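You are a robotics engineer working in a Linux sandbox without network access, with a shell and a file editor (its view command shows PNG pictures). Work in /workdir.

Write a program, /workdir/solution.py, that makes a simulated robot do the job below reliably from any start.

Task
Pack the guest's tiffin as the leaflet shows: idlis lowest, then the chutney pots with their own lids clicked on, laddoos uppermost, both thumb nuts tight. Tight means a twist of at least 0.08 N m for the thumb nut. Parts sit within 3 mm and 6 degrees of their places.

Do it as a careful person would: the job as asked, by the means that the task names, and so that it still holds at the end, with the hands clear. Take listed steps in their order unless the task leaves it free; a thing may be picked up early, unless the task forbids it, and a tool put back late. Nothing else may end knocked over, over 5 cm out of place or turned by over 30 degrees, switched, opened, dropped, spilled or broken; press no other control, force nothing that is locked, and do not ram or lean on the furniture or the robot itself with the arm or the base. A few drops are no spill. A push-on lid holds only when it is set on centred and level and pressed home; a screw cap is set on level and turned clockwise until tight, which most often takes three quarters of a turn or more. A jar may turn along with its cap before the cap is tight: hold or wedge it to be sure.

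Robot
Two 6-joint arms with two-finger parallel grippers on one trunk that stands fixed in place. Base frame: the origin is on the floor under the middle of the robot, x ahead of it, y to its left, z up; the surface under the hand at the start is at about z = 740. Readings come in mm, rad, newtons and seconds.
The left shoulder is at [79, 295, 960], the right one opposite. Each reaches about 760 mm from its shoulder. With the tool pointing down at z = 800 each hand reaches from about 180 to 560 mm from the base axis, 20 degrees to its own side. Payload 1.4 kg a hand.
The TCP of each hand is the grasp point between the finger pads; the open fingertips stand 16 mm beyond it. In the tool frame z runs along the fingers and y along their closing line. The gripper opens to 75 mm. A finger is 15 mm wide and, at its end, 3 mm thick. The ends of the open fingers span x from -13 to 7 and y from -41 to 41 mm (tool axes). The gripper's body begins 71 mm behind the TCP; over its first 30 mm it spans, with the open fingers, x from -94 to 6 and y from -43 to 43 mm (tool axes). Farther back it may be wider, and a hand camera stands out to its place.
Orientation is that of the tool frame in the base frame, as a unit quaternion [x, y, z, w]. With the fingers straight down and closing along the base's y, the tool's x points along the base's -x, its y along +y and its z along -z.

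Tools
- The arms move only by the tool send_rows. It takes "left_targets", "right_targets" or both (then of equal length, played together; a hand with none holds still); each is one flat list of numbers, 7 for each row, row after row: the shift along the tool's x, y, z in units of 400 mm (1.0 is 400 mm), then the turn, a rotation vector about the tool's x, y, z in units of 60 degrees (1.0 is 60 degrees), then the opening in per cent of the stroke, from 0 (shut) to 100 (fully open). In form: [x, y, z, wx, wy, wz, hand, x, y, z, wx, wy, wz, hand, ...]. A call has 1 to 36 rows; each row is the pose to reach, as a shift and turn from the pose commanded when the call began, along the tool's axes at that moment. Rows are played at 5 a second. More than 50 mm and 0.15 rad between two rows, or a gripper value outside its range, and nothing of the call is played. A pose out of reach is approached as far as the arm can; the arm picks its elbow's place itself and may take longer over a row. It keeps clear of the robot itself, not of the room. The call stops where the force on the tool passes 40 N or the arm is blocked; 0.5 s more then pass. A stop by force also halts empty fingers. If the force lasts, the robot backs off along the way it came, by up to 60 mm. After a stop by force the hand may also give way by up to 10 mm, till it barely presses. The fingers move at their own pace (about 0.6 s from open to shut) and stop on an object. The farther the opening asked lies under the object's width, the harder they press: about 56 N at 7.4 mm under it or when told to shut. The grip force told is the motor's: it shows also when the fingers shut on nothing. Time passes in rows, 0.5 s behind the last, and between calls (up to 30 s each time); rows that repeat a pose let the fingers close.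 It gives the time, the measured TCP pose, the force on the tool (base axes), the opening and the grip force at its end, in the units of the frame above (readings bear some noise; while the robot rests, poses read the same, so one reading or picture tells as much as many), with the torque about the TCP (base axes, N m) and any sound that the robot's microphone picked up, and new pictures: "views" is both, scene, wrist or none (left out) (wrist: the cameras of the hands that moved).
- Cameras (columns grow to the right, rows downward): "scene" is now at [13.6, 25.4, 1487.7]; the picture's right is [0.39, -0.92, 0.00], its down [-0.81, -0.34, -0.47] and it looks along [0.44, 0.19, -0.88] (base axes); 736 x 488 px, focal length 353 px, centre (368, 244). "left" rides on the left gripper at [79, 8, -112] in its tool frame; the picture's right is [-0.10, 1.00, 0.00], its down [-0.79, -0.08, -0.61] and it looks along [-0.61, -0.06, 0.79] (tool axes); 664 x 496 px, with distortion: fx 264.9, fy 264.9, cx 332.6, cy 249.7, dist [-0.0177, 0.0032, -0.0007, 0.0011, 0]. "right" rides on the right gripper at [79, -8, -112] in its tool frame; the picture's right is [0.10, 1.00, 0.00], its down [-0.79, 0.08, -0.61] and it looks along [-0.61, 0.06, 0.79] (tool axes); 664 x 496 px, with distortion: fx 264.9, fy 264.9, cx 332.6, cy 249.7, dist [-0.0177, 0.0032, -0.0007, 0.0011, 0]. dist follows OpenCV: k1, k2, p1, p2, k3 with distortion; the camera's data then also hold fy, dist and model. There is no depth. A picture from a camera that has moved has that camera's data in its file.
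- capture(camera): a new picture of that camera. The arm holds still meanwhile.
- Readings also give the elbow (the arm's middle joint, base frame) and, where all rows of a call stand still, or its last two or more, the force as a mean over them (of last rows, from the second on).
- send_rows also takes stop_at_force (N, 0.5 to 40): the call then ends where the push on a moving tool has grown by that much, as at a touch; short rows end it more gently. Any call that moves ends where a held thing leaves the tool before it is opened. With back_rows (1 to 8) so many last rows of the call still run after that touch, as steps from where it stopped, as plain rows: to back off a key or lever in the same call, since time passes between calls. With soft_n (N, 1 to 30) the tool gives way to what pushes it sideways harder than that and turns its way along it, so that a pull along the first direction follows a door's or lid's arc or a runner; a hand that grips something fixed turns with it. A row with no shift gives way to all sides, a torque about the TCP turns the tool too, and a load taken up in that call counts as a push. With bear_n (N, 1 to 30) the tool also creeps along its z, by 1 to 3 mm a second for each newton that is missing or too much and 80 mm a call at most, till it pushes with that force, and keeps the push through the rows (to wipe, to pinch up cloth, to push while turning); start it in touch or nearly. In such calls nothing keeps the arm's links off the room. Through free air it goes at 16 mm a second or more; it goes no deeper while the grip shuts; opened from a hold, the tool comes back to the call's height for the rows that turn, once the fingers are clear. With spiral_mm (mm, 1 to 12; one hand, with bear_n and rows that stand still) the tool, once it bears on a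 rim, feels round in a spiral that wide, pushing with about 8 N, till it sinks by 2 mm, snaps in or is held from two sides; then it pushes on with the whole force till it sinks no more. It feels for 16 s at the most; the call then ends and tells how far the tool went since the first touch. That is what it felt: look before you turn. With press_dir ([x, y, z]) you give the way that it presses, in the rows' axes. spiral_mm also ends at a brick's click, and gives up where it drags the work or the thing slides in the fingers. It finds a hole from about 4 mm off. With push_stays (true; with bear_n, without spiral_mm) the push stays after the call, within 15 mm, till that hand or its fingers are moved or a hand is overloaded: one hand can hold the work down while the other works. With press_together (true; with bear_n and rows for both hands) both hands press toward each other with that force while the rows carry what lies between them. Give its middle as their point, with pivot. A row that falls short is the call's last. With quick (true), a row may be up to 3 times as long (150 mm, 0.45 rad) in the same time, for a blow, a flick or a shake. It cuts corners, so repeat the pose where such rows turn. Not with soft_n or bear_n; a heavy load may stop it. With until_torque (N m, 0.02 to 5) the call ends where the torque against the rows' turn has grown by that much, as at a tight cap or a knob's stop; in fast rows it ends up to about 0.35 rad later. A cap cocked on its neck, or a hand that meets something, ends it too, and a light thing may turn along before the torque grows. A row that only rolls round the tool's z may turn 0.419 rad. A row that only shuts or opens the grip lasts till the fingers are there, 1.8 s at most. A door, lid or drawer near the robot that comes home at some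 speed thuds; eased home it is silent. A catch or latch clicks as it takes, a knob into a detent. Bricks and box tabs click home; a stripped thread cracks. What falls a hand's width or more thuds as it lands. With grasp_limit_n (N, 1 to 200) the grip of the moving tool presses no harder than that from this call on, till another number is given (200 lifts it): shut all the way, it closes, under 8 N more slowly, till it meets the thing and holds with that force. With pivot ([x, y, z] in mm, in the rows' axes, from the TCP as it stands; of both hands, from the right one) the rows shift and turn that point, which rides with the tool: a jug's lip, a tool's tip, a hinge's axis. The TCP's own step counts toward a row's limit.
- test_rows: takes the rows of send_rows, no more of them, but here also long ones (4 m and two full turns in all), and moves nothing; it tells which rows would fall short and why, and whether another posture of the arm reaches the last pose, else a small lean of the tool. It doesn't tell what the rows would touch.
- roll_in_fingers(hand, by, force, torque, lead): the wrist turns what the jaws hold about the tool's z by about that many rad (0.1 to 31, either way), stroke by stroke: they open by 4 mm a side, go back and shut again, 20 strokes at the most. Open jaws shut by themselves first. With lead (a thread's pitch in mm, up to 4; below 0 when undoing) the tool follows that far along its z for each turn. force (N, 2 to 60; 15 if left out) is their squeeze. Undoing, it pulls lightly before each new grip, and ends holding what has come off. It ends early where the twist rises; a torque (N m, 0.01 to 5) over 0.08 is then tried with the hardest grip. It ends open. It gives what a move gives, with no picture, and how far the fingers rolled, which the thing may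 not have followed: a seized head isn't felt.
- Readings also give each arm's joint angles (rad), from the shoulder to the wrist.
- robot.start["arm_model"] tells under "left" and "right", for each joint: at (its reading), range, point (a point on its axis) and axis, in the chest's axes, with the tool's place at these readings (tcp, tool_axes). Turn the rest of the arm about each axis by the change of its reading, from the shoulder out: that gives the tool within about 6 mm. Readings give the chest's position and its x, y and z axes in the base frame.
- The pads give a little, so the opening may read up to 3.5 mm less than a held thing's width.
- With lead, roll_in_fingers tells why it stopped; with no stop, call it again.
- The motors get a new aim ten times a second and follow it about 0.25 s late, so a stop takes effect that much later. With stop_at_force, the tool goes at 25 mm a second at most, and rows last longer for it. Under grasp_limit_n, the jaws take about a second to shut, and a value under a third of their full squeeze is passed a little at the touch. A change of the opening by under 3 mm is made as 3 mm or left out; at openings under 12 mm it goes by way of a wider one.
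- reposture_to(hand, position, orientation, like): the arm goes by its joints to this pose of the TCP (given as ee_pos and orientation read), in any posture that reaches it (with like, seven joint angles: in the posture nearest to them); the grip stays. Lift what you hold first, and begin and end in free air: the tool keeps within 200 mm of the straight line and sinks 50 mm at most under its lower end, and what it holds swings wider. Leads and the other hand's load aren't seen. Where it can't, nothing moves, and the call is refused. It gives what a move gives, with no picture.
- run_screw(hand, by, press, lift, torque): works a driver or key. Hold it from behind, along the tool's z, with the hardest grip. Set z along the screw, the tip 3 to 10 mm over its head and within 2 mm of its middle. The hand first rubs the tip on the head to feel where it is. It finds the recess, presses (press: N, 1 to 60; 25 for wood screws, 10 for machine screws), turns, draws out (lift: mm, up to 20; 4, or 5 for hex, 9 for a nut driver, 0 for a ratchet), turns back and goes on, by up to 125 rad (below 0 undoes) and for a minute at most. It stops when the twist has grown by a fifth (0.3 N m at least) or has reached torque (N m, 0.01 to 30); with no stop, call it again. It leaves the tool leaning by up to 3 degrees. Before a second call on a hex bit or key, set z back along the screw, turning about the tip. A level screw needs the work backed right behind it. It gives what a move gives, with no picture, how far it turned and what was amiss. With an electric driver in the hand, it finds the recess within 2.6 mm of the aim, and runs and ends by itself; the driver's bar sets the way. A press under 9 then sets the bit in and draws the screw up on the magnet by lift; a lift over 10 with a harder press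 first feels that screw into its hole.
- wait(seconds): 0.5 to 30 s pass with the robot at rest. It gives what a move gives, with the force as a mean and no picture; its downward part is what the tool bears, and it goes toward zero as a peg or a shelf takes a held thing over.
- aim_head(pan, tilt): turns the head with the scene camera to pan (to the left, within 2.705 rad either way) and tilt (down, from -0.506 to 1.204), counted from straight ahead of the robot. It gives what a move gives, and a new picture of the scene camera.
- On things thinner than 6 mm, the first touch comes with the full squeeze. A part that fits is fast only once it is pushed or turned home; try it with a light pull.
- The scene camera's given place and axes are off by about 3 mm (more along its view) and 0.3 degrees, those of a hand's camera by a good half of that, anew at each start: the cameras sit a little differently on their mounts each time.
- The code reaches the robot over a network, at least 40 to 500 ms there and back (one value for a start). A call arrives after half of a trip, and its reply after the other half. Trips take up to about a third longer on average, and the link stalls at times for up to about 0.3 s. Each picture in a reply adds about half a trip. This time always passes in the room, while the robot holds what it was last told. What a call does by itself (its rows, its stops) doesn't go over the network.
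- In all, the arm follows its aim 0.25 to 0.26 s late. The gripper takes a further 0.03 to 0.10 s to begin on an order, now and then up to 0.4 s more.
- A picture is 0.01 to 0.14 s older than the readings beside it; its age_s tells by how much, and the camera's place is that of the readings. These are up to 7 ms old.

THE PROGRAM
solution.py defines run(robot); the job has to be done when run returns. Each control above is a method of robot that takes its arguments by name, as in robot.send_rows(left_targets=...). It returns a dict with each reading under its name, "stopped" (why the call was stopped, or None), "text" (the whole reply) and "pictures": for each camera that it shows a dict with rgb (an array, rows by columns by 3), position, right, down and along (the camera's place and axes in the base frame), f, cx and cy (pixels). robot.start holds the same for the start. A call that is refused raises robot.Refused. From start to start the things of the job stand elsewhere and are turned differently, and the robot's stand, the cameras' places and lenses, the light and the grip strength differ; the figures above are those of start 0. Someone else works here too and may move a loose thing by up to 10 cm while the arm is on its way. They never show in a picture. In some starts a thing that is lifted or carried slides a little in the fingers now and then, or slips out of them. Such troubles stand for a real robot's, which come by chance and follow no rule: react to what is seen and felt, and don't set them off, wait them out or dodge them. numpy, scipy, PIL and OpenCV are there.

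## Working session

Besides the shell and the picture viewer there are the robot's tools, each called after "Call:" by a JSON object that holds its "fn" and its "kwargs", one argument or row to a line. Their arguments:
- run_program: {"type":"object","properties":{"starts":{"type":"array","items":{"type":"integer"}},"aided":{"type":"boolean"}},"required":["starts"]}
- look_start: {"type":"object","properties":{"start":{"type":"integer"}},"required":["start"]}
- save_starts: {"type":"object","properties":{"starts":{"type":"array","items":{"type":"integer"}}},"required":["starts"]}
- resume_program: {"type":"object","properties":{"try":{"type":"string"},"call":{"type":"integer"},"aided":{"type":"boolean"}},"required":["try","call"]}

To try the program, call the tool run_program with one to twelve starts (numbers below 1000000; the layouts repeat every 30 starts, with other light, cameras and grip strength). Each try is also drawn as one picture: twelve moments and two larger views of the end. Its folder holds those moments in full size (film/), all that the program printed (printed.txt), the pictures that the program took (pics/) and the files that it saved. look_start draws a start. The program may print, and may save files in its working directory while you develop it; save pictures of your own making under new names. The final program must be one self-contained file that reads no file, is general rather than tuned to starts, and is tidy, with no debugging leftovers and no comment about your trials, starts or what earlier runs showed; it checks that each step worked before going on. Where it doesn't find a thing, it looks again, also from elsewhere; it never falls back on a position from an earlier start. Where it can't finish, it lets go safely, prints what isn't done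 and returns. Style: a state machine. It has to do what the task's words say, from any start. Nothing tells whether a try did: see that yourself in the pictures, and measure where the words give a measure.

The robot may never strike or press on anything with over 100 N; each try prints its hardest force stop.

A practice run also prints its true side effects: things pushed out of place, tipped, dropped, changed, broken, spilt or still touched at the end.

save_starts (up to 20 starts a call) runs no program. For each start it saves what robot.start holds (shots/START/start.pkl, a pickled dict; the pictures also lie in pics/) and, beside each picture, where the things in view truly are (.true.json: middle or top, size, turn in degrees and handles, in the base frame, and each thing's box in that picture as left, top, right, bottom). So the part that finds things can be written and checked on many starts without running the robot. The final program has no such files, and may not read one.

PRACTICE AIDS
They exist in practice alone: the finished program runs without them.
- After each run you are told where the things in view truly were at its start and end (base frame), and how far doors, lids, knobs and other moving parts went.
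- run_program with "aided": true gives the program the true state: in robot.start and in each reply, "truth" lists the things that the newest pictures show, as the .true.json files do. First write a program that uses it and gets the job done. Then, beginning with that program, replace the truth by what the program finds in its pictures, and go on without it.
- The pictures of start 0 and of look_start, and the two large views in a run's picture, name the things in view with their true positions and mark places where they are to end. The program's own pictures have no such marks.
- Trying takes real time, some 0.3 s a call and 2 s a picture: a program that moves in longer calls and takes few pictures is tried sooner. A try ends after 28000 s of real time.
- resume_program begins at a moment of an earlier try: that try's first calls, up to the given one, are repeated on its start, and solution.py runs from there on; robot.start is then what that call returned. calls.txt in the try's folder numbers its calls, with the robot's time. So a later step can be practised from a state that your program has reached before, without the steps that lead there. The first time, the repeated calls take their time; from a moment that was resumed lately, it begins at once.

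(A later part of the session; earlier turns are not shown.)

```bash
cd /workdir && cat src/06_world.py
```

```text
# ------------------------------------------------------------------ the table and what is on it

LYING = spread(0.1, 10, 15, 0.2)
WANDER = spread(0.09, 0.09, 0.35, 0.35)
SLIDING = spread(5, 5, 3, 3) * [1, 1, 1, 1, 0.3, 1]
TRUSTED, SURE, AT_ODDS = 0.55, 0.75, 30.0


class Thing(Body):
    def __init__(self, belief, kind):
        super().__init__(belief, None, np.eye(4), LYING)
        self.kind = kind
        self.exposed = 0.0      # share of its outline that the last picture should have shown
        self.doubted = False    # it was not seen where it should have been
        self.pinch = None       # where it is held, tool axes
        self.failed_grasps = []
        self.turns = 0.0        # of a nut on its thread

    @property
    def held(self):
        return self.parent is not None and not isinstance(self.parent, Thing)

    @property
    def loose(self):
        return self.parent is None

    def jolt(self, share=1.0):
        """Allows for this thing's having been bumped, or having slid in the fingers."""
        if self.held:
            turning = [1, 1, 1] if self.kind.skin is None else [0, 0, 0] if self.kind.food else [0.3, 0.5, 0]
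            self.loosen(share * SLIDING * [*turning, 1, 1, 1], self.pinch)
        elif self.loose:
            self.belief.loosen(self, share * spread(0, 5, 8, 0))
        else:
            guided = self.parent.kind is not TIN
            self.belief.loosen(self, share * (spread(0, 0.3, 0.3, 0) if guided else spread(0, 0, 3, 0)))
            self.parent.jolt(share if guided else 0.5 * share)

    def put_on(self, base):
        """Takes it that this thing was let go on another, or on the table, and may have settled."""
        placed = self.pose()
        if base is None:
            floor = TRAY_Z if self.kind.food and placed[2, 3] > (TABLE_Z + TRAY_Z) / 2 else TABLE_Z
            return self.reset(None, pose(rot_z(yaw_of(placed)), [*placed[:2, 3], floor]), spread(0.1, 3, 3, 0.2))
        if base.kind is TIN:
            x, y, _ = carry(inverse(base.pose()), placed[:3, 3])
            return self.reset(base, pose(np.eye(3), [x, y, TIN_FLOOR]), spread(0.2, 0, 2.0, 0.4))
        self.pass_to(base, spread(2, 1.5, 1.5, 1.5) if self.kind.skin is None else spread(0.5, 0, 2.0, 1.0))
        if self.kind.skin is not None:
            self.local = pose(np.eye(3), self.local[:3, 3])

    def align_with(self, place):
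        """Of a part's two like ends, calls that one its first which points the way of `place`."""
        if self.local[:3, 0] @ place[:3, 0] < 0:
            self.local = self.local @ pose(rot_z(np.pi), np.zeros(3))

    def seat(self, place):
        """Takes it that the rods hold this thing right at its place."""
        self.reset(self.parent, place, spread(0.15, 0.4, 0.4, 0.4))

    def hides(self, eye, points):
        """Which of these points (base frame) this thing covers for an eye above them."""
        back = inverse(self.pose())
        points, rays = carry(back, points), carry(back, eye) - carry(back, points)
        rays /= norm(rays)[:, None]
        z, climb = points[:, 2], rays[:, 2]
        hidden = np.zeros(len(points), bool)
        for x, bore, radius, low, high, rounding in self.kind.drums:
            start, flat = points[:, :2] - [x, 0], rays[:, :2]
            a, b = np.sum(flat * flat, axis=1) + 1e-9, np.sum(start * flat, axis=1)
            room = b * b - a * (np.sum(start * start, axis=1) - (radius + 0.7 - 0.15 * rounding) ** 2)
            near, far = ((-b + sign * np.sqrt(np.maximum(room, 0))) / a for sign in (-1, 1))
            entry = np.where((norm(start) < bore) & (z > low), far, np.maximum(near, 4))
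            hidden |= (room > 0) & (far > 4) & (z + entry * climb < high - 0.2 * rounding) & (z + far * climb > low)
        return hidden


def opened(mask, size):
    """What remains of a region of the plan when all that is narrower than `size` is taken away."""
    return cv2.morphologyEx(mask.astype(np.uint8), cv2.MORPH_OPEN, square(size)) > 0


def distance_to(mask):
    """The distance from a region of the plan, negative within it."""
    outside, inside = (cv2.distanceTransform(m.astype(np.uint8), cv2.DIST_L2, 5) for m in (~mask, mask))
    return np.clip(CELL * (outside - inside), -200, 200)


def hull_of(xy):
    mask = np.zeros(PLAN.shape[:2], np.uint8)
    if len(xy):
        cv2.fillConvexPoly(mask, cv2.convexHull(np.round(cells(xy)).astype(np.int32)), 1)
    return mask > 0


class Room:
    """The fixed things on and around the table, as the head sees them.

    Large pale things (walls, leaflets) count as tall and may lean away; others count as low.
    """

    def __init__(self):
        self.bare, self.green, self.pale = np.zeros((3, *PLAN.shape[:2]), bool)
        self.tall, self.low, self.tray = np.full((3, *PLAN.shape[:2]), 200, np.float32)
        self.front, self.eye = PLAN[0, 0, 0], None

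    def take_in(self, picture, lens):
        colours, shown = plan_view(picture, lens, TABLE_Z + 5)
        self.bare |= shown & (likeness(colours, "table") > 0.5) & (colours.mean(axis=2) > 40)
        self.green |= shown & (likeness(colours, "tray") > 0.5)
        self.pale |= shown & (colours[..., 2] > 1.07 * colours[..., 0]) & (colours.mean(axis=2) > 60)
        self.eye = lens[:3, 3]

    def work_out(self, things):
        """Makes the maps of distances, leaving out what the known things hide."""
        for thing in things:
            for solid in [solid for solid in thing.kind.drums if solid[2] > ROD_RADIUS]:
                points = carry(thing.pose(), skin_of([solid], 8.0))
                shadow = self.eye + (points - self.eye) * (self.eye[2] - TABLE_Z) / (self.eye[2] - points[:, 2:])
                self.bare |= hull_of(np.vstack([points, shadow])[:, :2])
        _, labels, stats, _ = cv2.connectedComponentsWithStats(opened(self.green, 8).astype(np.uint8))
        tray = hull_of(PLAN[(labels > 0) & (stats[labels, cv2.CC_STAT_AREA] * CELL ** 2 > 8000)])
        solid = ~opened(self.bare, 22) & (distance_to(tray) > 12)
        share = (~solid).mean(axis=1)
        first = np.argmax(share > 0.6 * share.max())
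        solid[:first + 8] = opened(solid, 60)[first + 8]
        solid = opened(solid, 20)
        tall = opened(solid & ~opened(~self.pale, 70), 110)
        self.front = PLAN[first, 0, 0]
        self.tall, self.low, self.tray = distance_to(tall), distance_to(solid), distance_to(tray)

    def gaps(self, points):
        """How far points are from the robot's stand, from the fixed things and from the tray's rim."""
        x, y, z = points.T
        height, at = z - TABLE_Z, cells(points[:, :2])
        return np.minimum.reduce([np.maximum(x - 157, z - 925), x - 90,
                                  sample(self.tall, cells(np.c_[x - 0.6 * height, y])) + 8,
                                  np.maximum(sample(self.low, at) + 0.3 * height, height - 110),
                                  np.maximum(np.abs(sample(self.tray, at) + 4) - 4, height - 10)])

    def free(self, points):
        """How far within the bare table these places lie, or within the tray if they are at its height."""
        at = cells(points[..., :2])
        table = np.minimum.reduce([points[..., 0] - self.front, sample(self.low, at), sample(self.tray, at)])
        return np.where(points[..., 2] > TABLE_Z + 2, -sample(self.tray, at) - 6, table)


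def adrift(camera):
    """Whether too little is known of a camera's axes to look for each thing by itself."""
    return norm(camera.doubt()[:3]) > 1.2 * DEG


class World:
    """All that is known of the things, and the means to learn more from a picture."""

    def __init__(self):
        self.belief = Belief()
        self.things = []
        self.missing = [Thing(self.belief, kind) for kind in KINDS for _ in range(kind.count)]
        self.room = Room()

    def of_kind(self, kind):
        return [thing for thing in self.things if thing.kind is kind]

    def tiffin(self):
        """The frame and the flat parts on it, lowest first."""
        parts = [thing for thing in self.things if thing.kind.skin is None and isinstance(thing.parent, Thing)]
        return self.of_kind(FRAME) + sorted(parts, key=lambda part: part.local[2, 3])

    def lose(self, thing):
        self.things.remove(thing)
        self.missing.append(thing)
        thing.reset(None, thing.pose(), LYING)

    def join(self, pot, cap):
        """From now on a pot and its lid are one thing."""
        self.things.remove(cap)
        pot.kind, pot.local = CLOSED[pot.kind], shifted(pot.local, cap.local[:3, 3] * [1, 1, 0])
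        pot.put_on(pot.parent)

    def measure(self, camera, body, sighting):
        placed, J = body.seen_from(camera)
        return sighting.root @ J, sighting.pull - sighting.root @ twist_between(sighting.placed, placed)

    def take_in(self, camera, pairs):
        """Updates the belief with pairs of a body and its sighting."""
        def measure():
            slopes, misfits = zip(*(self.measure(camera, *pair) for pair in pairs))
            return np.vstack(slopes), np.concatenate(misfits)
        if pairs:
            self.belief.update(measure)

    def in_plain_view(self, camera, kind, placed, things):
        """A test for points (camera axes) of a part at this pose: that none of these things covers them."""
        lens = camera.pose()
        way = placed[:3, 3] - lens[:3, 3]
        between = [other for other in things if norm(np.cross(other.pose()[:3, 3] - lens[:3, 3], way)) / norm(way)
                   < other.kind.radius + kind.radius + other.kind.height + kind.height]

        def visible(points):
            points = carry(lens, points)
            return ~np.any([np.zeros(len(points), bool)] + [other.hides(lens[:3, 3], points) for other in between], axis=0)
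        return visible

    def uncovered(self, camera, thing):
        others = [other for other in self.things if other is not thing or thing.kind.skin is None]
        return self.in_plain_view(camera, thing.kind, thing.pose(), others)

    def slack(self, camera, thing):
        """A thing's pose in a camera's axes, and generously how far it may be off."""
        placed, J = thing.seen_from(camera)
        root = in_axes(inverse(camera.pose())) * spread(0.3, 0.5, 1.0, 1.0)
        return placed, 2 * J @ self.belief.P @ J.T + root @ root.T

    def orient(self, picture, camera):
        """Finds how a camera that is not yet calibrated looks at the known things."""
        contours = []
        for thing in self.things:
            placed = thing.seen_from(camera)[0]
            if 60 < placed[2, 3] and norm(placed[:3, 3]) < 520:
                points, _, normals, seen = in_view(picture, thing.kind, placed, None)
                some = slice(None, None, 1 + len(points) // 24)
                if seen > 0.5:
                    contours.append((thing.kind.colour, carry(placed, points[some]), normals[some]))
        if contours:
            J = in_axes(camera.pose()).T @ camera.slopes()
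            return seek(picture, contours, np.zeros(3), 1.5 * J @ self.belief.P @ J.T, 700)
        return np.zeros(6)

    def tin_around(self, thing):
        for tin in self.of_kind(TIN) if thing.kind.skin is not None else []:
            x, y, z = carry(inverse(tin.pose()), thing.pose()[:3, 3])
            if np.hypot(x, y) < TIN_RADIUS and 0 < z < TIN_TOP:
                return tin

    def mirrored(self, camera, thing):
        """Whether a thing is seen against the inside of a tin's wall, whose reflections falsify its outline."""
        way = camera.pose()[:3, 3] - thing.pose()[:3, 3]
        slant = 17 * DEG if thing.kind is IDLI else 37 * DEG    # white on steel shows only from straight above
        return self.tin_around(thing) and (thing.held or way[2] < np.cos(slant) * norm(way))

    def glancing(self, camera, thing):
        """Whether a thing is seen at too flat an angle for its distance to be sure of it."""
        way = camera.pose()[:3, 3] - carry(thing.pose(), thing.kind.face * UP)
        return not thing.held and unit(way)[2] < min(norm(way) / 700, 0.5)

    def telling(self, thing):
        """The least share of a thing's outline that tells where it is."""
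        return 0.75 if thing.kind is IDLI and self.tin_around(thing) else 0.25

    def recognise(self, picture, thing, placed, slack, visible, least):
        looks = thing.kind.in_shade if self.tin_around(thing) else thing.kind
        sighting = fit(picture, HELD_TIN if thing.held and looks is TIN else looks, placed, slack, visible)
        if sighting and sighting.support > least and sighting.seen > self.telling(thing) and sighting.ends > 0.42:
            if sighting.fill > 0.25 or sighting.support > 0.9 or not thing.loose:
                return sighting

    def follow(self, picture, camera):
        """Refines all things that a picture shows; gives the sightings that agree with each other."""
        lost_bearings = adrift(camera)
        turned_by = nudged(np.eye(4), self.orient(picture, camera)) if lost_bearings else np.eye(4)
        found = {}
        for thing in self.things:
            placed, slack = self.slack(camera, thing)
            if lost_bearings:
                placed, slack = turned_by @ placed, np.diag(spread(1.5, 1.5, 5, 5) ** 2)
            visible = None if lost_bearings else self.uncovered(camera, thing)
            edge_on = thing.kind.skin is None and self.glancing(camera, thing)
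            unseen = placed[2, 3] < 40 or edge_on or self.mirrored(camera, thing)
            thing.exposed = 0.0 if unseen else in_view(picture, thing.kind, placed, visible)[3]
            if thing.exposed < self.telling(thing) - 0.05:
                thing.exposed = 0.0
            elif sighting := self.recognise(picture, thing, placed, slack, visible, TRUSTED):
                found[thing] = sighting
        while found:
            surprises = self.belief.surprises([self.measure(camera, *pair) for pair in found.items()])
            if max(surprises) < AT_ODDS:
                break
            del found[list(found)[np.argmax(surprises)]]
        if lost_bearings and len(found) < max(3, sum(thing.exposed > 0.7 for thing in self.things) / 2):
            return {}
        self.take_in(camera, list(found.items()))
        self.account_for_rest(picture, camera, found)
        return found

    def account_for_rest(self, picture, camera, found):
        """Adds what is found a little off its place, and doubts what should have shown and does not."""
        tiffin = self.tiffin()
        for thing in sorted(set(self.things) - set(found), key=lambda thing: -thing.exposed * thing.kind.radius):
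            ends = [found[part].ends for part in tiffin if part in found]
            pinned = (thing in tiffin or thing.kind is NUT and thing.parent in tiffin) and max(ends, default=0) > 0.75
            if thing.exposed < 0.35 or pinned or (self.tin_around(thing) and not ends):
                continue
            if self.glancing(camera, thing):
                thing.exposed = 0.0
            elif sighting := self.trace(picture, camera, thing):
                found[thing] = sighting
            elif thing.kind.skin is not None and hinted(picture, thing.kind, thing.seen_from(camera)[0]):
                thing.exposed = 0.0
        for group in [tiffin] + [[thing] for thing in self.things if thing not in tiffin]:
            seen = set(group) & set(found)
            if seen or any(thing.exposed > 0.7 for thing in group):
                group[0].doubted = not seen

    def seek_near(self, picture, camera, thing):
        least = TRUSTED if thing.kind is IDLI and self.tin_around(thing) else SURE
        return self.recognise(picture, thing, *self.slack(camera, thing), self.uncovered(camera, thing), least)

    def trace(self, picture, camera, thing):
        """Looks for a thing a little way off its place."""
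        calm = self.belief.P.copy()
        thing.jolt()
        sighting = self.seek_near(picture, camera, thing)
        if sighting and sighting.seen > 0.35 and self.belief.surprises([self.measure(camera, thing, sighting)])[0] < AT_ODDS:
            self.take_in(camera, [(thing, sighting)])
            return sighting
        self.belief.P = calm

    def discover(self, picture, camera, wanted, least=SURE):
        """Looks all over a picture for things that are missing or are not where they were."""
        lens, wanted, found = camera.pose(), list(wanted), {}
        root = in_axes(inverse(lens)) * spread(0.4, 8, 5, 3)

        def lying_at(placed):
            return [thing for thing in self.things if not thing.held and footprint(thing.kind, thing.pose(), placed[:2, 3], 5)]

        tiffin = self.tiffin()
        if len(tiffin) > 1 and tiffin[0] in wanted:
            wanted.remove(tiffin[0])
            found.update(self.relocate(picture, camera))
        others = [thing for thing in self.things if thing not in wanted]
        sightings = []
        for kind in dict.fromkeys(thing.kind for thing in wanted):
            for placed in candidates(picture, lens, kind, kind.floor):
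                if not set(lying_at(placed)) & set(others) and lies_free(picture, kind, inverse(lens) @ placed) > 0.4:
                    sightings.append(fit(picture, kind, inverse(lens) @ placed, root @ root.T,
                                         self.in_plain_view(camera, kind, placed, others)))
        for sighting in sorted(filter(None, sightings), key=lambda s: -merit(picture, s)):
            placed = lens @ sighting.placed
            placed = pose(rot_z(yaw_of(placed)), [*placed[:2, 3], floor_under(picture, sighting)])
            ways = {thing: 150.0 if thing in self.missing else norm(thing.pose()[:3, 3] - placed[:3, 3])
                    for thing in wanted if thing.kind is sighting.kind}
            thing = min(ways, key=ways.get, default=None)
            if not thing or ways[thing] > 230 or merit(picture, sighting) < least or not set(lying_at(placed)) <= set(wanted):
                continue
            for other in lying_at(placed):
                self.lose(other)
            if thing in self.missing:
                self.missing.remove(thing)
                self.things.append(thing)
            wanted.remove(thing)
            thing.reset(None, placed, LYING)
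            thing.doubted, found[thing] = False, sighting
            self.take_in(camera, [(thing, sighting)])
        return found

    def relocate(self, picture, camera):
        """Looks all over a picture for the tiffin, which shows best by its uppermost tin or its lid."""
        frame, *_, top = [part for part in self.tiffin() if part.kind is not HANDLE]
        was, rest = frame.local, [thing.pose()[:2, 3] for thing in self.of_kind(top.kind) if thing.loose]
        for placed in candidates(picture, camera.pose(), top.kind, top.pose()[2, 3]):
            if norm(placed[:2, 3] - was[:2, 3]) < 130 and all(norm(placed[:2, 3] - at) > 80 for at in rest):
                frame.local = pose(rot_z(wrap(yaw_of(placed) - yaw_of(was), np.pi)) @ was[:3, :3], [*placed[:2, 3], was[2, 3]])
                if sighting := self.trace(picture, camera, top):
                    frame.doubted = False
                    return {top: sighting}
                frame.local = was
        return {}

    def rummage(self, picture, camera, tin):
        """Looks for missing things on the floor of a tin."""
        found = {}
        for thing in [thing for thing in self.missing if thing.kind.skin is not None]:
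            taken = [other.pose()[:3, 3] for other in self.things if other.parent is tin]
            for spot in [np.zeros(3), *arc(0, 0, 24, spacing=18)[:, :3]]:
                thing.reset(tin, pose(np.eye(3), spot + TIN_FLOOR * UP), spread(0.5, 0, 6, 1))
                sighting = not self.mirrored(camera, thing) and self.seek_near(picture, camera, thing)
                if not sighting or sighting.seen < 0.5 or (sighting.fill < 0.25 and thing.kind is not IDLI):
                    continue
                if all(norm(carry(camera.pose(), sighting.placed[:3, 3]) - at) > 28 for at in taken):
                    self.missing.remove(thing)
                    self.things.append(thing)
                    self.take_in(camera, [(thing, sighting)])
                    thing.doubted, found[thing] = False, sighting
                    break
        return found

    def unaccounted(self):
        return self.missing + [thing for thing in self.things if thing.doubted and thing.loose]


class Hand:
    """The estimate of where one gripper and its camera truly are."""

    def __init__(self, world, start, side):
        self.world, self.side = world, side
        self.chain = Chain(start, side)
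        self.linkage = Linkage(world.belief, self.chain)
        self.tool = Body(world.belief, self.linkage, np.eye(4), WANDER)
        mount = inverse(self.chain.tool) @ Picture(start["pictures"][side], np.ones(3)).given
        self.camera = Body(world.belief, self.tool, mount, spread(0.2, 0.2, 1.6, 1.6))
        self.width, self.whites = STROKE, []

    @property
    def calibrated(self):
        return not adrift(self.camera)

    def read(self, reply):
        reading = pose(Rotation.from_quat(reply[self.side + "_orientation"]).as_matrix(), reply[self.side + "_ee_pos"])
        moved = twist_between(self.linkage.reading, reading)
        way = norm(moved[3:]) + 200 * norm(moved[:3])
        self.width = reply[self.side + "_width"]
        if way > 0.6:
            self.linkage.read(np.array(reply[self.side + "_joint angles"])[Chain.MOVING], reading)
            kept = 0.93 * np.exp(-way / 200)
            self.tool.local = blend(np.eye(4), self.tool.local, kept)
            stretched = 1 + min(self.linkage.straying(self.linkage.pose()) / 0.13, 3) ** 2
            self.world.belief.fade(self.tool, kept, WANDER * np.repeat([1, stretched], 3))

    def picture(self, reply):
        """The hand camera's picture; its first pictures, from high above, tell the table's colour."""
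        if len(self.whites) < 5:
            self.whites.append(Picture(reply["pictures"][self.side]).white)
        picture = Picture(reply["pictures"][self.side], np.median(self.whites, axis=0))
        picture.hide_hand(inverse(self.camera.local), self.width)
        return picture

    def find_fingers(self, picture):
        """Learns how the camera sits from the outline of the fully open fingers."""
        sighting = fit(picture, FINGERS, inverse(self.camera.local), np.diag(spread(0.2, 0.2, 2, 2) ** 2))
        if sighting and sighting.support > 0.7:
            self.world.take_in(self.camera, [(self.tool, sighting)])


class Head:
    def __init__(self, world):
        self.world = world
        self.neck = Body(world.belief, None, np.eye(4), np.zeros(6))
        self.camera = Body(world.belief, self.neck, np.eye(4), spread(0.3, 0.3, 2.5, 4.0))

    def picture(self, reply):
        picture = Picture(reply["pictures"]["scene"])
        self.neck.reset(None, picture.given, spread(0.05, 0.05, 0.5, 0.5))
        return picture
```

```bash
cd /workdir && cat src/07_planning.py
```

```text
# ------------------------------------------------------------------ planning

LEEWAY = 0.05           # rad that joints keep from their limits
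PITCHES = np.array([0, 8, 16, 24, 32, 39, 45, 51]) * DEG
BACKWARD = np.array([-16, -24, -30]) * DEG      # pitches for small things right ahead of the robot's stand
STEEP_VIEW = 32 * DEG   # the pitch up to which the hand's camera sees into the tiffin
HOVER = 45.0            # way of the fingers from the first look to the grasp
ELBOW_ROOM = 30.0       # that the frame keeps from other things
SNUG = 4                # by which the fingers open around a thing inside a tin
ROD_ROOM = 2.0          # more than from other things, as the hand cannot slide off a rod's end
BRUSHING = -1.5         # the least gap at which a finger still gets by
NUT_PLAY = 9            # by which the fingers open between two strokes
WRIST_OFFSET = 44.0     # of the roll axis from the fingertips
KEEP_AHEAD, KEEP_ABOVE = 164.0, 945.0       # the robot keeps a hand's corners ahead of its stand or above it


@dataclass
class Grip:
    """How a kind of part is taken."""
    height: float       # of the pinch above the part's foot
    depth: float        # of the fingertips below the pinch
    width: float        # of the part between the fingers
    gap: float          # how much wider the fingers come
    force: float
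    weight: float = 0.2
    inset: float = 7.0  # of the pinch from the fingers' straight edge
    give: float = 0.0   # how far it may be set down out of level and still settle
    early: float = 0.0  # how far above its place in a tin it is let go
    short: float = 0.0  # and how much nearer the tin's middle, as it rolls outward


GRIPS = {FRAME: Grip(ROD_TOP - 28, 12, 6, 24, 200, weight=3.3), TIN: Grip(TIN_TOP - 12, 12, 3, 20, 200, weight=0.8),
         LID: Grip(KNOB_TOP - 8, 7, 2 * KNOB_RADIUS, 18, 50), HANDLE: Grip(GRIP_Z, 9, 2 * GRIP_RADIUS, 18, 50),
         IDLI: Grip(10.5, 4.5, 40, 12, 1.5, inset=5.5, give=17 * DEG, early=6, short=1.5),
         LADDOO: Grip(16, 4.5, 32, 12, 1.5, inset=5.5, give=9 * DEG, early=3, short=0.5),
         NUT: Grip(8, 5, 23, 14, 18), **{pot: Grip(21, 6, 36, 14, 14) for pot in POTS},
         **{cap: Grip(6.5, 4.5, 40, 14, 14) for cap in CAPS},
         **{pot: Grip(CAP_SEAT + 6.5, 4.5, 40, 14, 14) for pot in CLOSED.values()}}
# Rings on which a fingertip can bear on a part to draw it along, the surest first.
DRAG_RINGS = {LID: [arc(0, LID_TOP, radius, spacing=8)[:, :3] for radius in (27, 40)],
              HANDLE: [np.array([[x, 0, STRIP_TOP] for x in (-52, 52)])],
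              **{cap: [arc(0, cap.height, 1)[:, :3]] for cap in CAPS}}


def pinch_point(grip, pitch):
    """The point between the fingers at which they hold a part."""
    inset = grip.inset * (1 - 0.35 * pitch)
    return np.array([FINGER_X - inset, 0, FINGER_END - (grip.depth - inset * np.sin(pitch)) / np.cos(pitch)])


def grasps(kind):
    """Tool poses in a part's axes, by family; those of a family differ only by the part's symmetry."""
    grip = GRIPS[kind]
    if kind is TIN:
        holds = [((TIN_RADIUS - 2) * heading(a), a + side * 90 * DEG)
                 for a in np.arange(60, 121, 10) * DEG for side in (1, -1)]
    elif kind is FRAME:
        holds = [(ROD_X * heading(0), side * a) for a in np.arange(70, 111, 20) * DEG for side in (1, -1)]
    else:
        holds = [(np.zeros(3), yaw) for yaw in (np.arange(0, 180, 15) * DEG if kind is LID else [0.0])]
    families, pitches = [], PITCHES if kind.skin is None or kind.food else [*PITCHES, *BACKWARD]
    for (point, yaw), pitch, roll in itertools.product(holds, pitches, (0, 20, -20, 35, -35) if kind is HANDLE else [0]):
        R = rot([roll * DEG, 0, 0]) @ tool_axes(yaw, pitch)
        families.append(symmetries(kind) @ pose(R, point + grip.height * UP - R @ pinch_point(grip, pitch_of(R))))
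    return np.array(families)


def symmetries(kind):
    step = 180 if kind.skin is None else 5 if kind.food else 10
    return np.array([pose(rot_z(a), np.zeros(3)) for a in np.arange(0, 360, step) * DEG])


def pinch_of(kind, grasp):
    """The point of a part (its own axes) at which a grasp pinches it."""
    return carry(grasp, pinch_point(GRIPS[kind], pitch_of(grasp)))


def pitch_of(tool):
    return np.arccos(np.clip(-tool[..., 2, 2], -1, 1))


class Clutter:
    """All that a hand has to stay clear of."""

    FAR = 25.0

    def __init__(self, world, without=()):
        self.room = world.room
        drums = []
        for thing in world.things:
            if thing not in without and not thing.held:
                nudge = 1.5 if thing.kind.food and not thing.loose else 0.0     # which does packed food no harm
                for x, bore, radius, low, high, rounding in thing.kind.drums:
                    foot = carry(thing.pose(), [x, 0, 0])
                    drums.append([*foot[:2], bore, radius - nudge, foot[2] + low, foot[2] + high, rounding])
        self.drums = np.array(drums).reshape(-1, 7)
        self.rods = np.array([[x, y, z] for x, y, _, radius, low, high, _ in drums if radius == ROD_RADIUS
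                              for z in np.arange(high - ROD_RADIUS, low, -4)])

    def gap(self, points, table=TABLE_Z):
        """The least distance from these points to anything."""
        least = min(self.FAR, points[:, 2].min() - table, self.room.gaps(points).min())
        points = points[points[:, 2] < self.drums[:, 5].max(initial=0) + self.FAR]
        if not len(points):
            return least
        low, high = points.min(axis=0) - self.FAR, points.max(axis=0) + self.FAR
        reach = self.drums[:, 3:4]
        near = np.all((self.drums[:, :2] + reach > low[:2]) & (self.drums[:, :2] - reach < high[:2]), axis=1)
        for x, y, bore, radius, foot, top, rounding in self.drums[near & (self.drums[:, 5] > low[2])]:
            px, py, pz = points[points[:, 2] < top + least].T
            if len(px):
                r = np.hypot(px - x, py - y)
                side = np.maximum(r - radius, bore - r) + rounding
                up = np.maximum(pz - top, foot - pz) + rounding
                outside = np.hypot(np.maximum(side, 0), np.maximum(up, 0))
                least = min(least, (outside + np.minimum(np.maximum(side, up), 0)).min() - rounding)
        return least

    def gap_at(self, tool, shape, table=TABLE_Z, enough=-np.inf):
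        """The same for an arm at a pose.  The rods are so thin that they could pass between its points."""
        gap = shape.distances(tool, self.rods).min() - ROD_RADIUS - ROD_ROOM if len(self.rods) else self.FAR
        return gap if gap < enough else min(gap, self.gap(carry(tool, shape.points), table))

    def gap_along(self, poses, shape, table=TABLE_Z, enough=-np.inf):
        least = self.FAR
        for T in poses:
            least = min(least, self.gap_at(T, shape, table, enough))
            if least < enough:
                break
        return least


def straight(start, end, spacing):
    twist = twist_between(start, end)
    count = int(max(norm(twist[3:]), 100 * norm(twist[:3])) / spacing) + 1
    return np.array([nudged(start, twist * k / count) for k in range(count + 1)])


def corners(width):
    """The outermost points of the gripper's body, the fingers' roots and the camera, as columns."""
    body = [[x, side * y, -62, 1] for x, y in ((-94, 43), (6, max(43, width / 2 + 27))) for side in (1, -1)]
    return np.array(body + [[98, 0, -120, 1], [98, 0, -94, 1]], float).T


def strain(hand, poses, width=0.0):
    """The cost of working near the arm's limits at these poses; endless beyond them."""
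    leeway = hand.chain.leeway(hand.linkage.postures(poses)).min(axis=(0, 1))
    x, _, z, _ = np.moveaxis(poses @ corners(width), -2, 0)
    room = np.minimum(np.maximum(x - KEEP_AHEAD, z - KEEP_ABOVE), 4 * (z - TABLE_Z - 7)).min(axis=(0, -1))
    cost = 3 * np.clip(1 - leeway / 0.25, 0, 1) ** 2 + 15 * np.clip(1 - room / 32, 0, 1) ** 2
    return np.where((leeway > LEEWAY) & (room > 0), cost, np.inf)


def crowding(gap):
    """The cost of passing something at this distance."""
    return np.inf if gap < BRUSHING else 12 * np.exp(-gap / 2.5)


def cheapest(costs, extra):
    """The least of costs[i] + extra(i) with its index; extra is dear to work out and never negative."""
    best = (np.inf, None)
    for i in np.argsort(costs):
        if costs[i] >= best[0] - 0.2:
            break
        best = min(best, (costs[i] + extra(i), i), key=lambda pair: pair[0])
    return best


def hover_over(tools, loose):
    """Where the fingers start their way in: along themselves, but straight down into the tiffin."""
    hovers = tools.copy()
    hovers[..., :3, 3] += 10 * UP - HOVER * (tools[..., :3, 2] if loose else -UP)
    return hovers


def best_pick(hand, clutter, thing, tools):
    """Of these tool poses, the best to come in to and to lift a thing from: cost and index."""
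    grip, hovers = GRIPS[thing.kind], hover_over(tools, thing.loose)
    shape, tops = Shape(hand, grip.width + (grip.gap if thing.loose else SNUG)), hovers.copy()
    if not thing.loose:
        tops[:, 2, 3] = tools[:, 2, 3] + rise_over(clutter, thing.pose())
    costs = strain(hand, np.array([tools, tops]), shape.width)
    for other, failed in thing.failed_grasps:
        if other is hand:
            costs += 6 * (np.abs(tools[:, :3] - failed[:3]) / [0.3, 0.3, 0.3, 15] < 1).all(axis=(1, 2))
    return cheapest(costs, lambda i: crowding(clutter.gap_along(straight(tools[i], hovers[i], 20), shape, TABLE_Z - 8, BRUSHING)))


def best_place(hand, clutter, kind, tools, rise, extra=0.0):
    """Of these tool poses, the best to come straight down to from `rise` above: cost and index."""
    tops = tools.copy()
    tops[:, 2, 3] += rise
    shape = Shape(hand, GRIPS[kind].width + SNUG)
    return cheapest(strain(hand, np.array([tools, tops])) + extra,
                    lambda i: crowding(clutter.gap_at(tools[i], shape, TABLE_Z - 8, BRUSHING)))


def rise_over(clutter, place):
    """How far over its place a part must be to be clear of all around it."""
    near = norm(clutter.drums[:, :2] - place[:2, 3]) - clutter.drums[:, 3] < 100
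    return max(clutter.drums[near, 5].max(initial=TABLE_Z) + 14 - place[2, 3], 30.0)


def leanings(kind):
    """Turns about the closing line by which a part may be set down out of level."""
    leans = np.arange(-16, 17, 4) * DEG
    return leans[np.abs(leans) <= GRIPS[kind].give]


def leaned(tools, lean, foot):
    """Tool poses turned along the closing line about a part's foot (tool axes), on which it will rock back."""
    R = rot([0, -lean, 0])
    return tools @ pose(R, foot - R @ foot)


def plan_place(hand, clutter, kind, place, in_hand):
    """Cost and the part's pose for letting it go at `place` as it sits in the hand."""
    packing = place[2, 3] > TRAY_Z + 0.5
    level = shifted(place, packing * GRIPS[kind].early * UP) @ symmetries(kind) @ inverse(in_hand)
    tools = np.concatenate([leaned(level, lean, in_hand[:3, 3]) for lean in leanings(kind)])
    extra = np.repeat(np.abs(leanings(kind)) / (5 * DEG), len(level))
    extra += packing * np.maximum(pitch_of(tools) - STEEP_VIEW, 0) / (2 * DEG)
    cost, index = best_place(hand, clutter, kind, tools, rise_over(clutter, place), extra)
    return cost, None if index is None else tools[index] @ in_hand


class Transfer:
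    """How one hand can best bring one of some like things to a place."""

    def __init__(self, hand, world, things, place):
        kind, before, after = things[0].kind, Clutter(world), Clutter(world, without=things)
        families = grasps(kind)
        backward, rolled, _ = families[:, 0, 2, :3].T
        self.hand, self.slants = hand, pitch_of(families[:, 0]) / (20 * DEG) + 18 * np.abs(rolled) + 2.5 * (backward > 0.1)
        self.placing = functools.cache(lambda i: plan_place(hand, after, kind, place, inverse(families[i][0]))[0])
        picks = {}

        def both_ends_cost(i):
            picks[i] = min(((*best_pick(hand, before, thing, thing.pose() @ families[i]), thing) for thing in things),
                           key=lambda pick: pick[0])
            return picks[i][0] + self.placing(i) if np.isfinite(picks[i][0]) else np.inf

        self.cost, best = cheapest(self.slants, both_ends_cost)
        self.thing = self.grasp = None      # the grasp is the tool's pose in the thing's axes
        if np.isfinite(self.cost):
            self.thing, self.grasp = picks[best][2], families[best][picks[best][1]]

    def ideal_cost(self):
        """The cost if the thing lay where this hand could take it as it likes."""
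        return cheapest(self.slants, self.placing)[0]


def lifted(hand, T, height):
    """T raised to a height, and drawn toward the shoulder as far as the arm's reach demands."""
    inward = np.r_[hand.chain.base[:2] - T[:2, 3], 0]
    poses = np.array([shifted(T, max(height - T[2, 3], 0) * UP + share * inward) for share in np.arange(0, 0.6, 0.02)])
    reached = np.isfinite(strain(hand, poses[None]))
    return poses[np.argmax(reached)] if reached.any() else T


def swing(hand, start, end, spacing=12.0):
    """The tool's way between two poses when all joints turn evenly."""
    first, last = hand.chain.solve(np.array([start, end]))
    count = int(max(norm(end[:3, 3] - start[:3, 3]), 150 * np.abs(last - first).max()) / spacing) + 1
    return np.array([start] + [hand.chain.forward(first + (last - first) * k / count) for k in range(1, count)] + [end])


def plan_route(hand, clutter, start, goal, shape):
    """Legs from start to goal, as low as they are clear; None if there is no way."""
    ends = min(clutter.gap_at(T, shape) for T in (start, goal))
    best, best_gap = None, 3.0
    for height in (0, 830, 870, 910, 935, 955, 985, 1020, 1060):
        stops = [start, lifted(hand, start, height), lifted(hand, goal, height), goal]
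        if np.isnan(hand.chain.solve(np.array(stops))).any():
            continue
        legs = [straight(*stops[:2], 12.0), swing(hand, *stops[1:3]), straight(*stops[2:], 12.0)]
        upright = min(clutter.gap_along(leg[1:-1], shape) for leg in legs[::2])
        gap = min(clutter.gap_along(legs[1], shape, enough=best_gap), upright + max(8, 18 - ends))
        if gap > best_gap and upright > min(ends, 3.0) - 3.0:
            best, best_gap = legs, gap
        if best_gap >= 17:
            break
    return best


def plan_view_of(hand, clutter, point, tried):
    """A pose from which the hand's camera looks steeply down on a point, unlike those already tried."""
    poses, costs = [], []
    for yaw, slant, way in itertools.product(np.arange(0, 360, 20) * DEG, np.array([0, 5, 12, 20, 28, 36]) * DEG,
                                             (170, 210, 250, 290, 330)):
        R = tool_axes(yaw, slant - 12 * DEG)
        eye = point + way * (np.cos(slant) * UP - np.sin(slant) * heading(yaw))
        poses.append(pose(R, eye - R @ hand.camera.local[:3, 3]))
        costs.append(slant / (4 * DEG) + way / 80 + norm(twist_between(hand.pose(), poses[-1])[:3])
                     + sum(5.0 for view in tried if view[:3, 1] @ R[:, 1] > 0.6))
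    cost, index = cheapest(costs + strain(hand, np.array([poses])), lambda i: crowding(clutter.gap_at(poses[i], hand.shape()) - 10))
    return poses[index] if np.isfinite(cost) else None


def astride(yaw, pitch):
    """The tool's pose for turning a nut whose foot is at the origin."""
    R, grip = tool_axes(yaw, pitch), GRIPS[NUT]
    return pose(R, grip.height * UP - R @ pinch_point(grip, pitch))


def plan_stroke(hand, clutter, seat):
    """The longest clockwise row of such poses by which a hand can turn a nut down to its seat."""
    shape, strokes = Shape(hand, GRIPS[NUT].width + NUT_PLAY), [[]]
    for pitch in PITCHES[:4]:
        tools = [astride(yaw, pitch) for yaw in np.arange(360, 0, -10) * DEG]
        placed = np.array([[shifted(tool, seat + height * UP) for tool in tools] for height in (0, 25)])
        clear = [cost < 2.5 and clutter.gap_at(tool, shape) > 2.5 for tool, cost in zip(placed[0], strain(hand, placed))]
        strokes += [[tool for tool, _ in run] for free, run in itertools.groupby(zip(2 * tools, 2 * clear), lambda pair: pair[1]) if free]
    return max(strokes, key=len)


def table_spots(xs, ys, yaws, floors=(TABLE_Z,)):
    return np.array([pose(rot_z(yaw), at) for *at, yaw in itertools.product(xs, ys, floors, yaws)])


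def spot_gaps(world, thing, spots):
    """For each spot, how far a thing set down there lies within the bare table, and from each other thing."""
    rim = thing.kind.bulk[thing.kind.bulk[:, 2] == 0]
    points = rim @ spots[:, :3, :3].transpose(0, 2, 1) + spots[:, None, :3, 3]
    gaps = {}
    for other in world.things:
        if other is not thing and not other.held:
            gaps[other] = np.min([norm(spots[:, :2, 3] + x * spots[:, :2, 0] - carry(other.pose(), [at, 0, 0])[:2]) - radius - reach
                                  for x, _, radius, *_ in thing.kind.drums for at, _, reach, *_ in other.kind.drums], axis=0)
    return world.room.free(points).min(axis=1), gaps


def remoteness(hands, spots):
    """The cost of working at these spots with all of these hands."""
    way = np.max([norm(spots[:, :2, 3] - hand.chain.base[:2]) for hand in hands], axis=0)
    return np.maximum(way - 400, 0) / 12 + np.maximum(310 - spots[:, 0, 3], 0) / 8


def plan_drag(hand, world, thing):
    """Cost, tool pose (in the thing's axes) and new spot for drawing a flat thing toward the middle."""
    placed, clutter, best = thing.pose(), Clutter(world, [thing]), (np.inf, None, None)
    toward = np.r_[400, hand.chain.base[1] / 2] - placed[:2, 3]
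    spots = np.array([shifted(placed, way * heading(np.arctan2(*toward[::-1]) + turn * DEG))
                      for way in (70, 40) for turn in (0, 25, -25, 50, -50)])
    free, gaps = spot_gaps(world, thing, spots)
    for spot in spots[np.min([free, *gaps.values()], axis=0) > 8][:1]:
        shift = spot[:3, 3] - placed[:3, 3]
        for rank, ring in enumerate(DRAG_RINGS.get(thing.kind, [])):
            touch = max(carry(placed, ring), key=lambda point: point @ shift)
            rolls = np.array([rot_z(roll * DEG) for roll in (0, 45, -45, 90, -90)])
            tools = np.array([pose(R, touch + 3 * np.sin(pitch) * UP - R @ SHUT_TIP) for yaw in np.arange(0, 360, 15) * DEG
                              for pitch in PITCHES[2:] for R in tool_axes(yaw, pitch) @ rolls])
            ways = np.array([[shifted(tool, by) for tool in tools] for by in (0 * UP, 35 * UP, shift)])
            cost, index = cheapest(strain(hand, ways) + pitch_of(tools) / (20 * DEG), lambda i: crowding(min(
                clutter.gap_along(ways[:, i], Shape(hand, 0), TABLE_Z - 4), Clutter(world).gap_at(tools[i], Shape(hand, 0), 0) + 6)))
            if cost + 3 * rank < best[0]:
                best = cost + 3 * rank, inverse(placed) @ tools[index], spot
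    return best


def plan_backdrop(hand, world, over):
    """A pose near `over` at which the hand's camera has the load against the bare table."""
    tools = np.array([shifted(over, way * heading(a * DEG)) for way in (110, 150) for a in range(0, 360, 20)])
    ends = tools @ hand.load.local @ np.array([[x, 0, 0, 1] for x in (-ROD_X, 0, ROD_X)]).T
    eyes = (tools @ hand.camera.local)[:, :, 3:]
    clutter = Clutter(world)

    def covered(i):
        rays = (ends[i] - eyes[i])[:3].T
        behind = [ends[i, :3].T + rays * share * (TABLE_Z + 15 - ends[i, 2, :, None]) / rays[:, 2:] for share in (0.3, 0.6, 1.0)]
        return 0.3 * (clutter.FAR - clutter.gap(np.vstack(behind), 0)) + crowding(clutter.gap_at(tools[i], hand.shape()) - 8)

    cost, index = cheapest(strain(hand, tools[None]), covered)
    return tools[index] if np.isfinite(cost) else None


# Between the rods and the wall of the lowest tin there is but one way for the hand to each idli's place (frame's axes).
TIGHT_WAYS = np.array([[pose(tool_axes(yaw * DEG, -8 * DEG), IDLI_RING * heading(angle * DEG) + z * UP) for z in (30, 200)]
                       for angle, yaw in ((210, 45), (330, 135), (90, 270))])


def plan_stand(world, hands, frame):
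    """Where the frame is to stand so that both hands reach all of it, and the things in the way there."""
    spots = np.concatenate([frame.pose() @ symmetries(FRAME),
                            table_spots(range(270, 460, 10), range(-120, 180, 10), np.arange(0, 360, 15) * DEG)])
    free, gaps = spot_gaps(world, frame, spots)
    cost = remoteness(hands, spots) + 1e3 * (free < 6)
    for x in (ROD_X + WRIST_OFFSET, -ROD_X - WRIST_OFFSET):
        cost += 3 * np.min([remoteness([hand], spots @ pose(np.eye(3), [x, 0, 0])) for hand in hands], axis=0)
    for way in TIGHT_WAYS:
        cost += np.min([np.full(len(spots), 30), *(strain(hand, spots @ way[:, None]) + 2 * (hand.side == "left") for hand in hands)], axis=0)
    cost[2:] += 2
    for other, gap in gaps.items():
        fixed = other.kind.food or other.kind is TIN
        cost += np.where(gap < ELBOW_ROOM, 1e3 if fixed else 5.0, 3 * np.clip((65 - gap) / (65 - ELBOW_ROOM), 0, 1) ** 2)
    best = np.argmin(cost)
    return spots[best], [other for other, gap in gaps.items() if gap[best] < ELBOW_ROOM]


def plan_aside(world, hands, thing, stand):
    """Free spots, best first, where these hands can take a thing up again with the fingers straight down."""
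    yaws = np.arange(0, 180, 45 if thing.kind.skin is None else 180) * DEG
    spots = table_spots(range(250, 560, 15), range(-420, 430, 15), yaws, {TABLE_Z, thing.kind.floor})
    free, gaps = spot_gaps(world, thing, spots)
    gap = np.min([*gaps.values(), norm(spots[:, :2, 3] - stand[:2, 3]) - FRAME.radius - thing.kind.radius - 25], axis=0)
    cost = remoteness(hands, spots) + 1e3 * (free < 10) + 1e3 * (gap < 20) + np.maximum(55 - gap, 0) / 6
    cost += 10 * (spots[:, 2, 3] != thing.kind.floor)
    return [spots[i] for i in np.argsort(cost)[:40:8] if cost[i] < 1e3]
```

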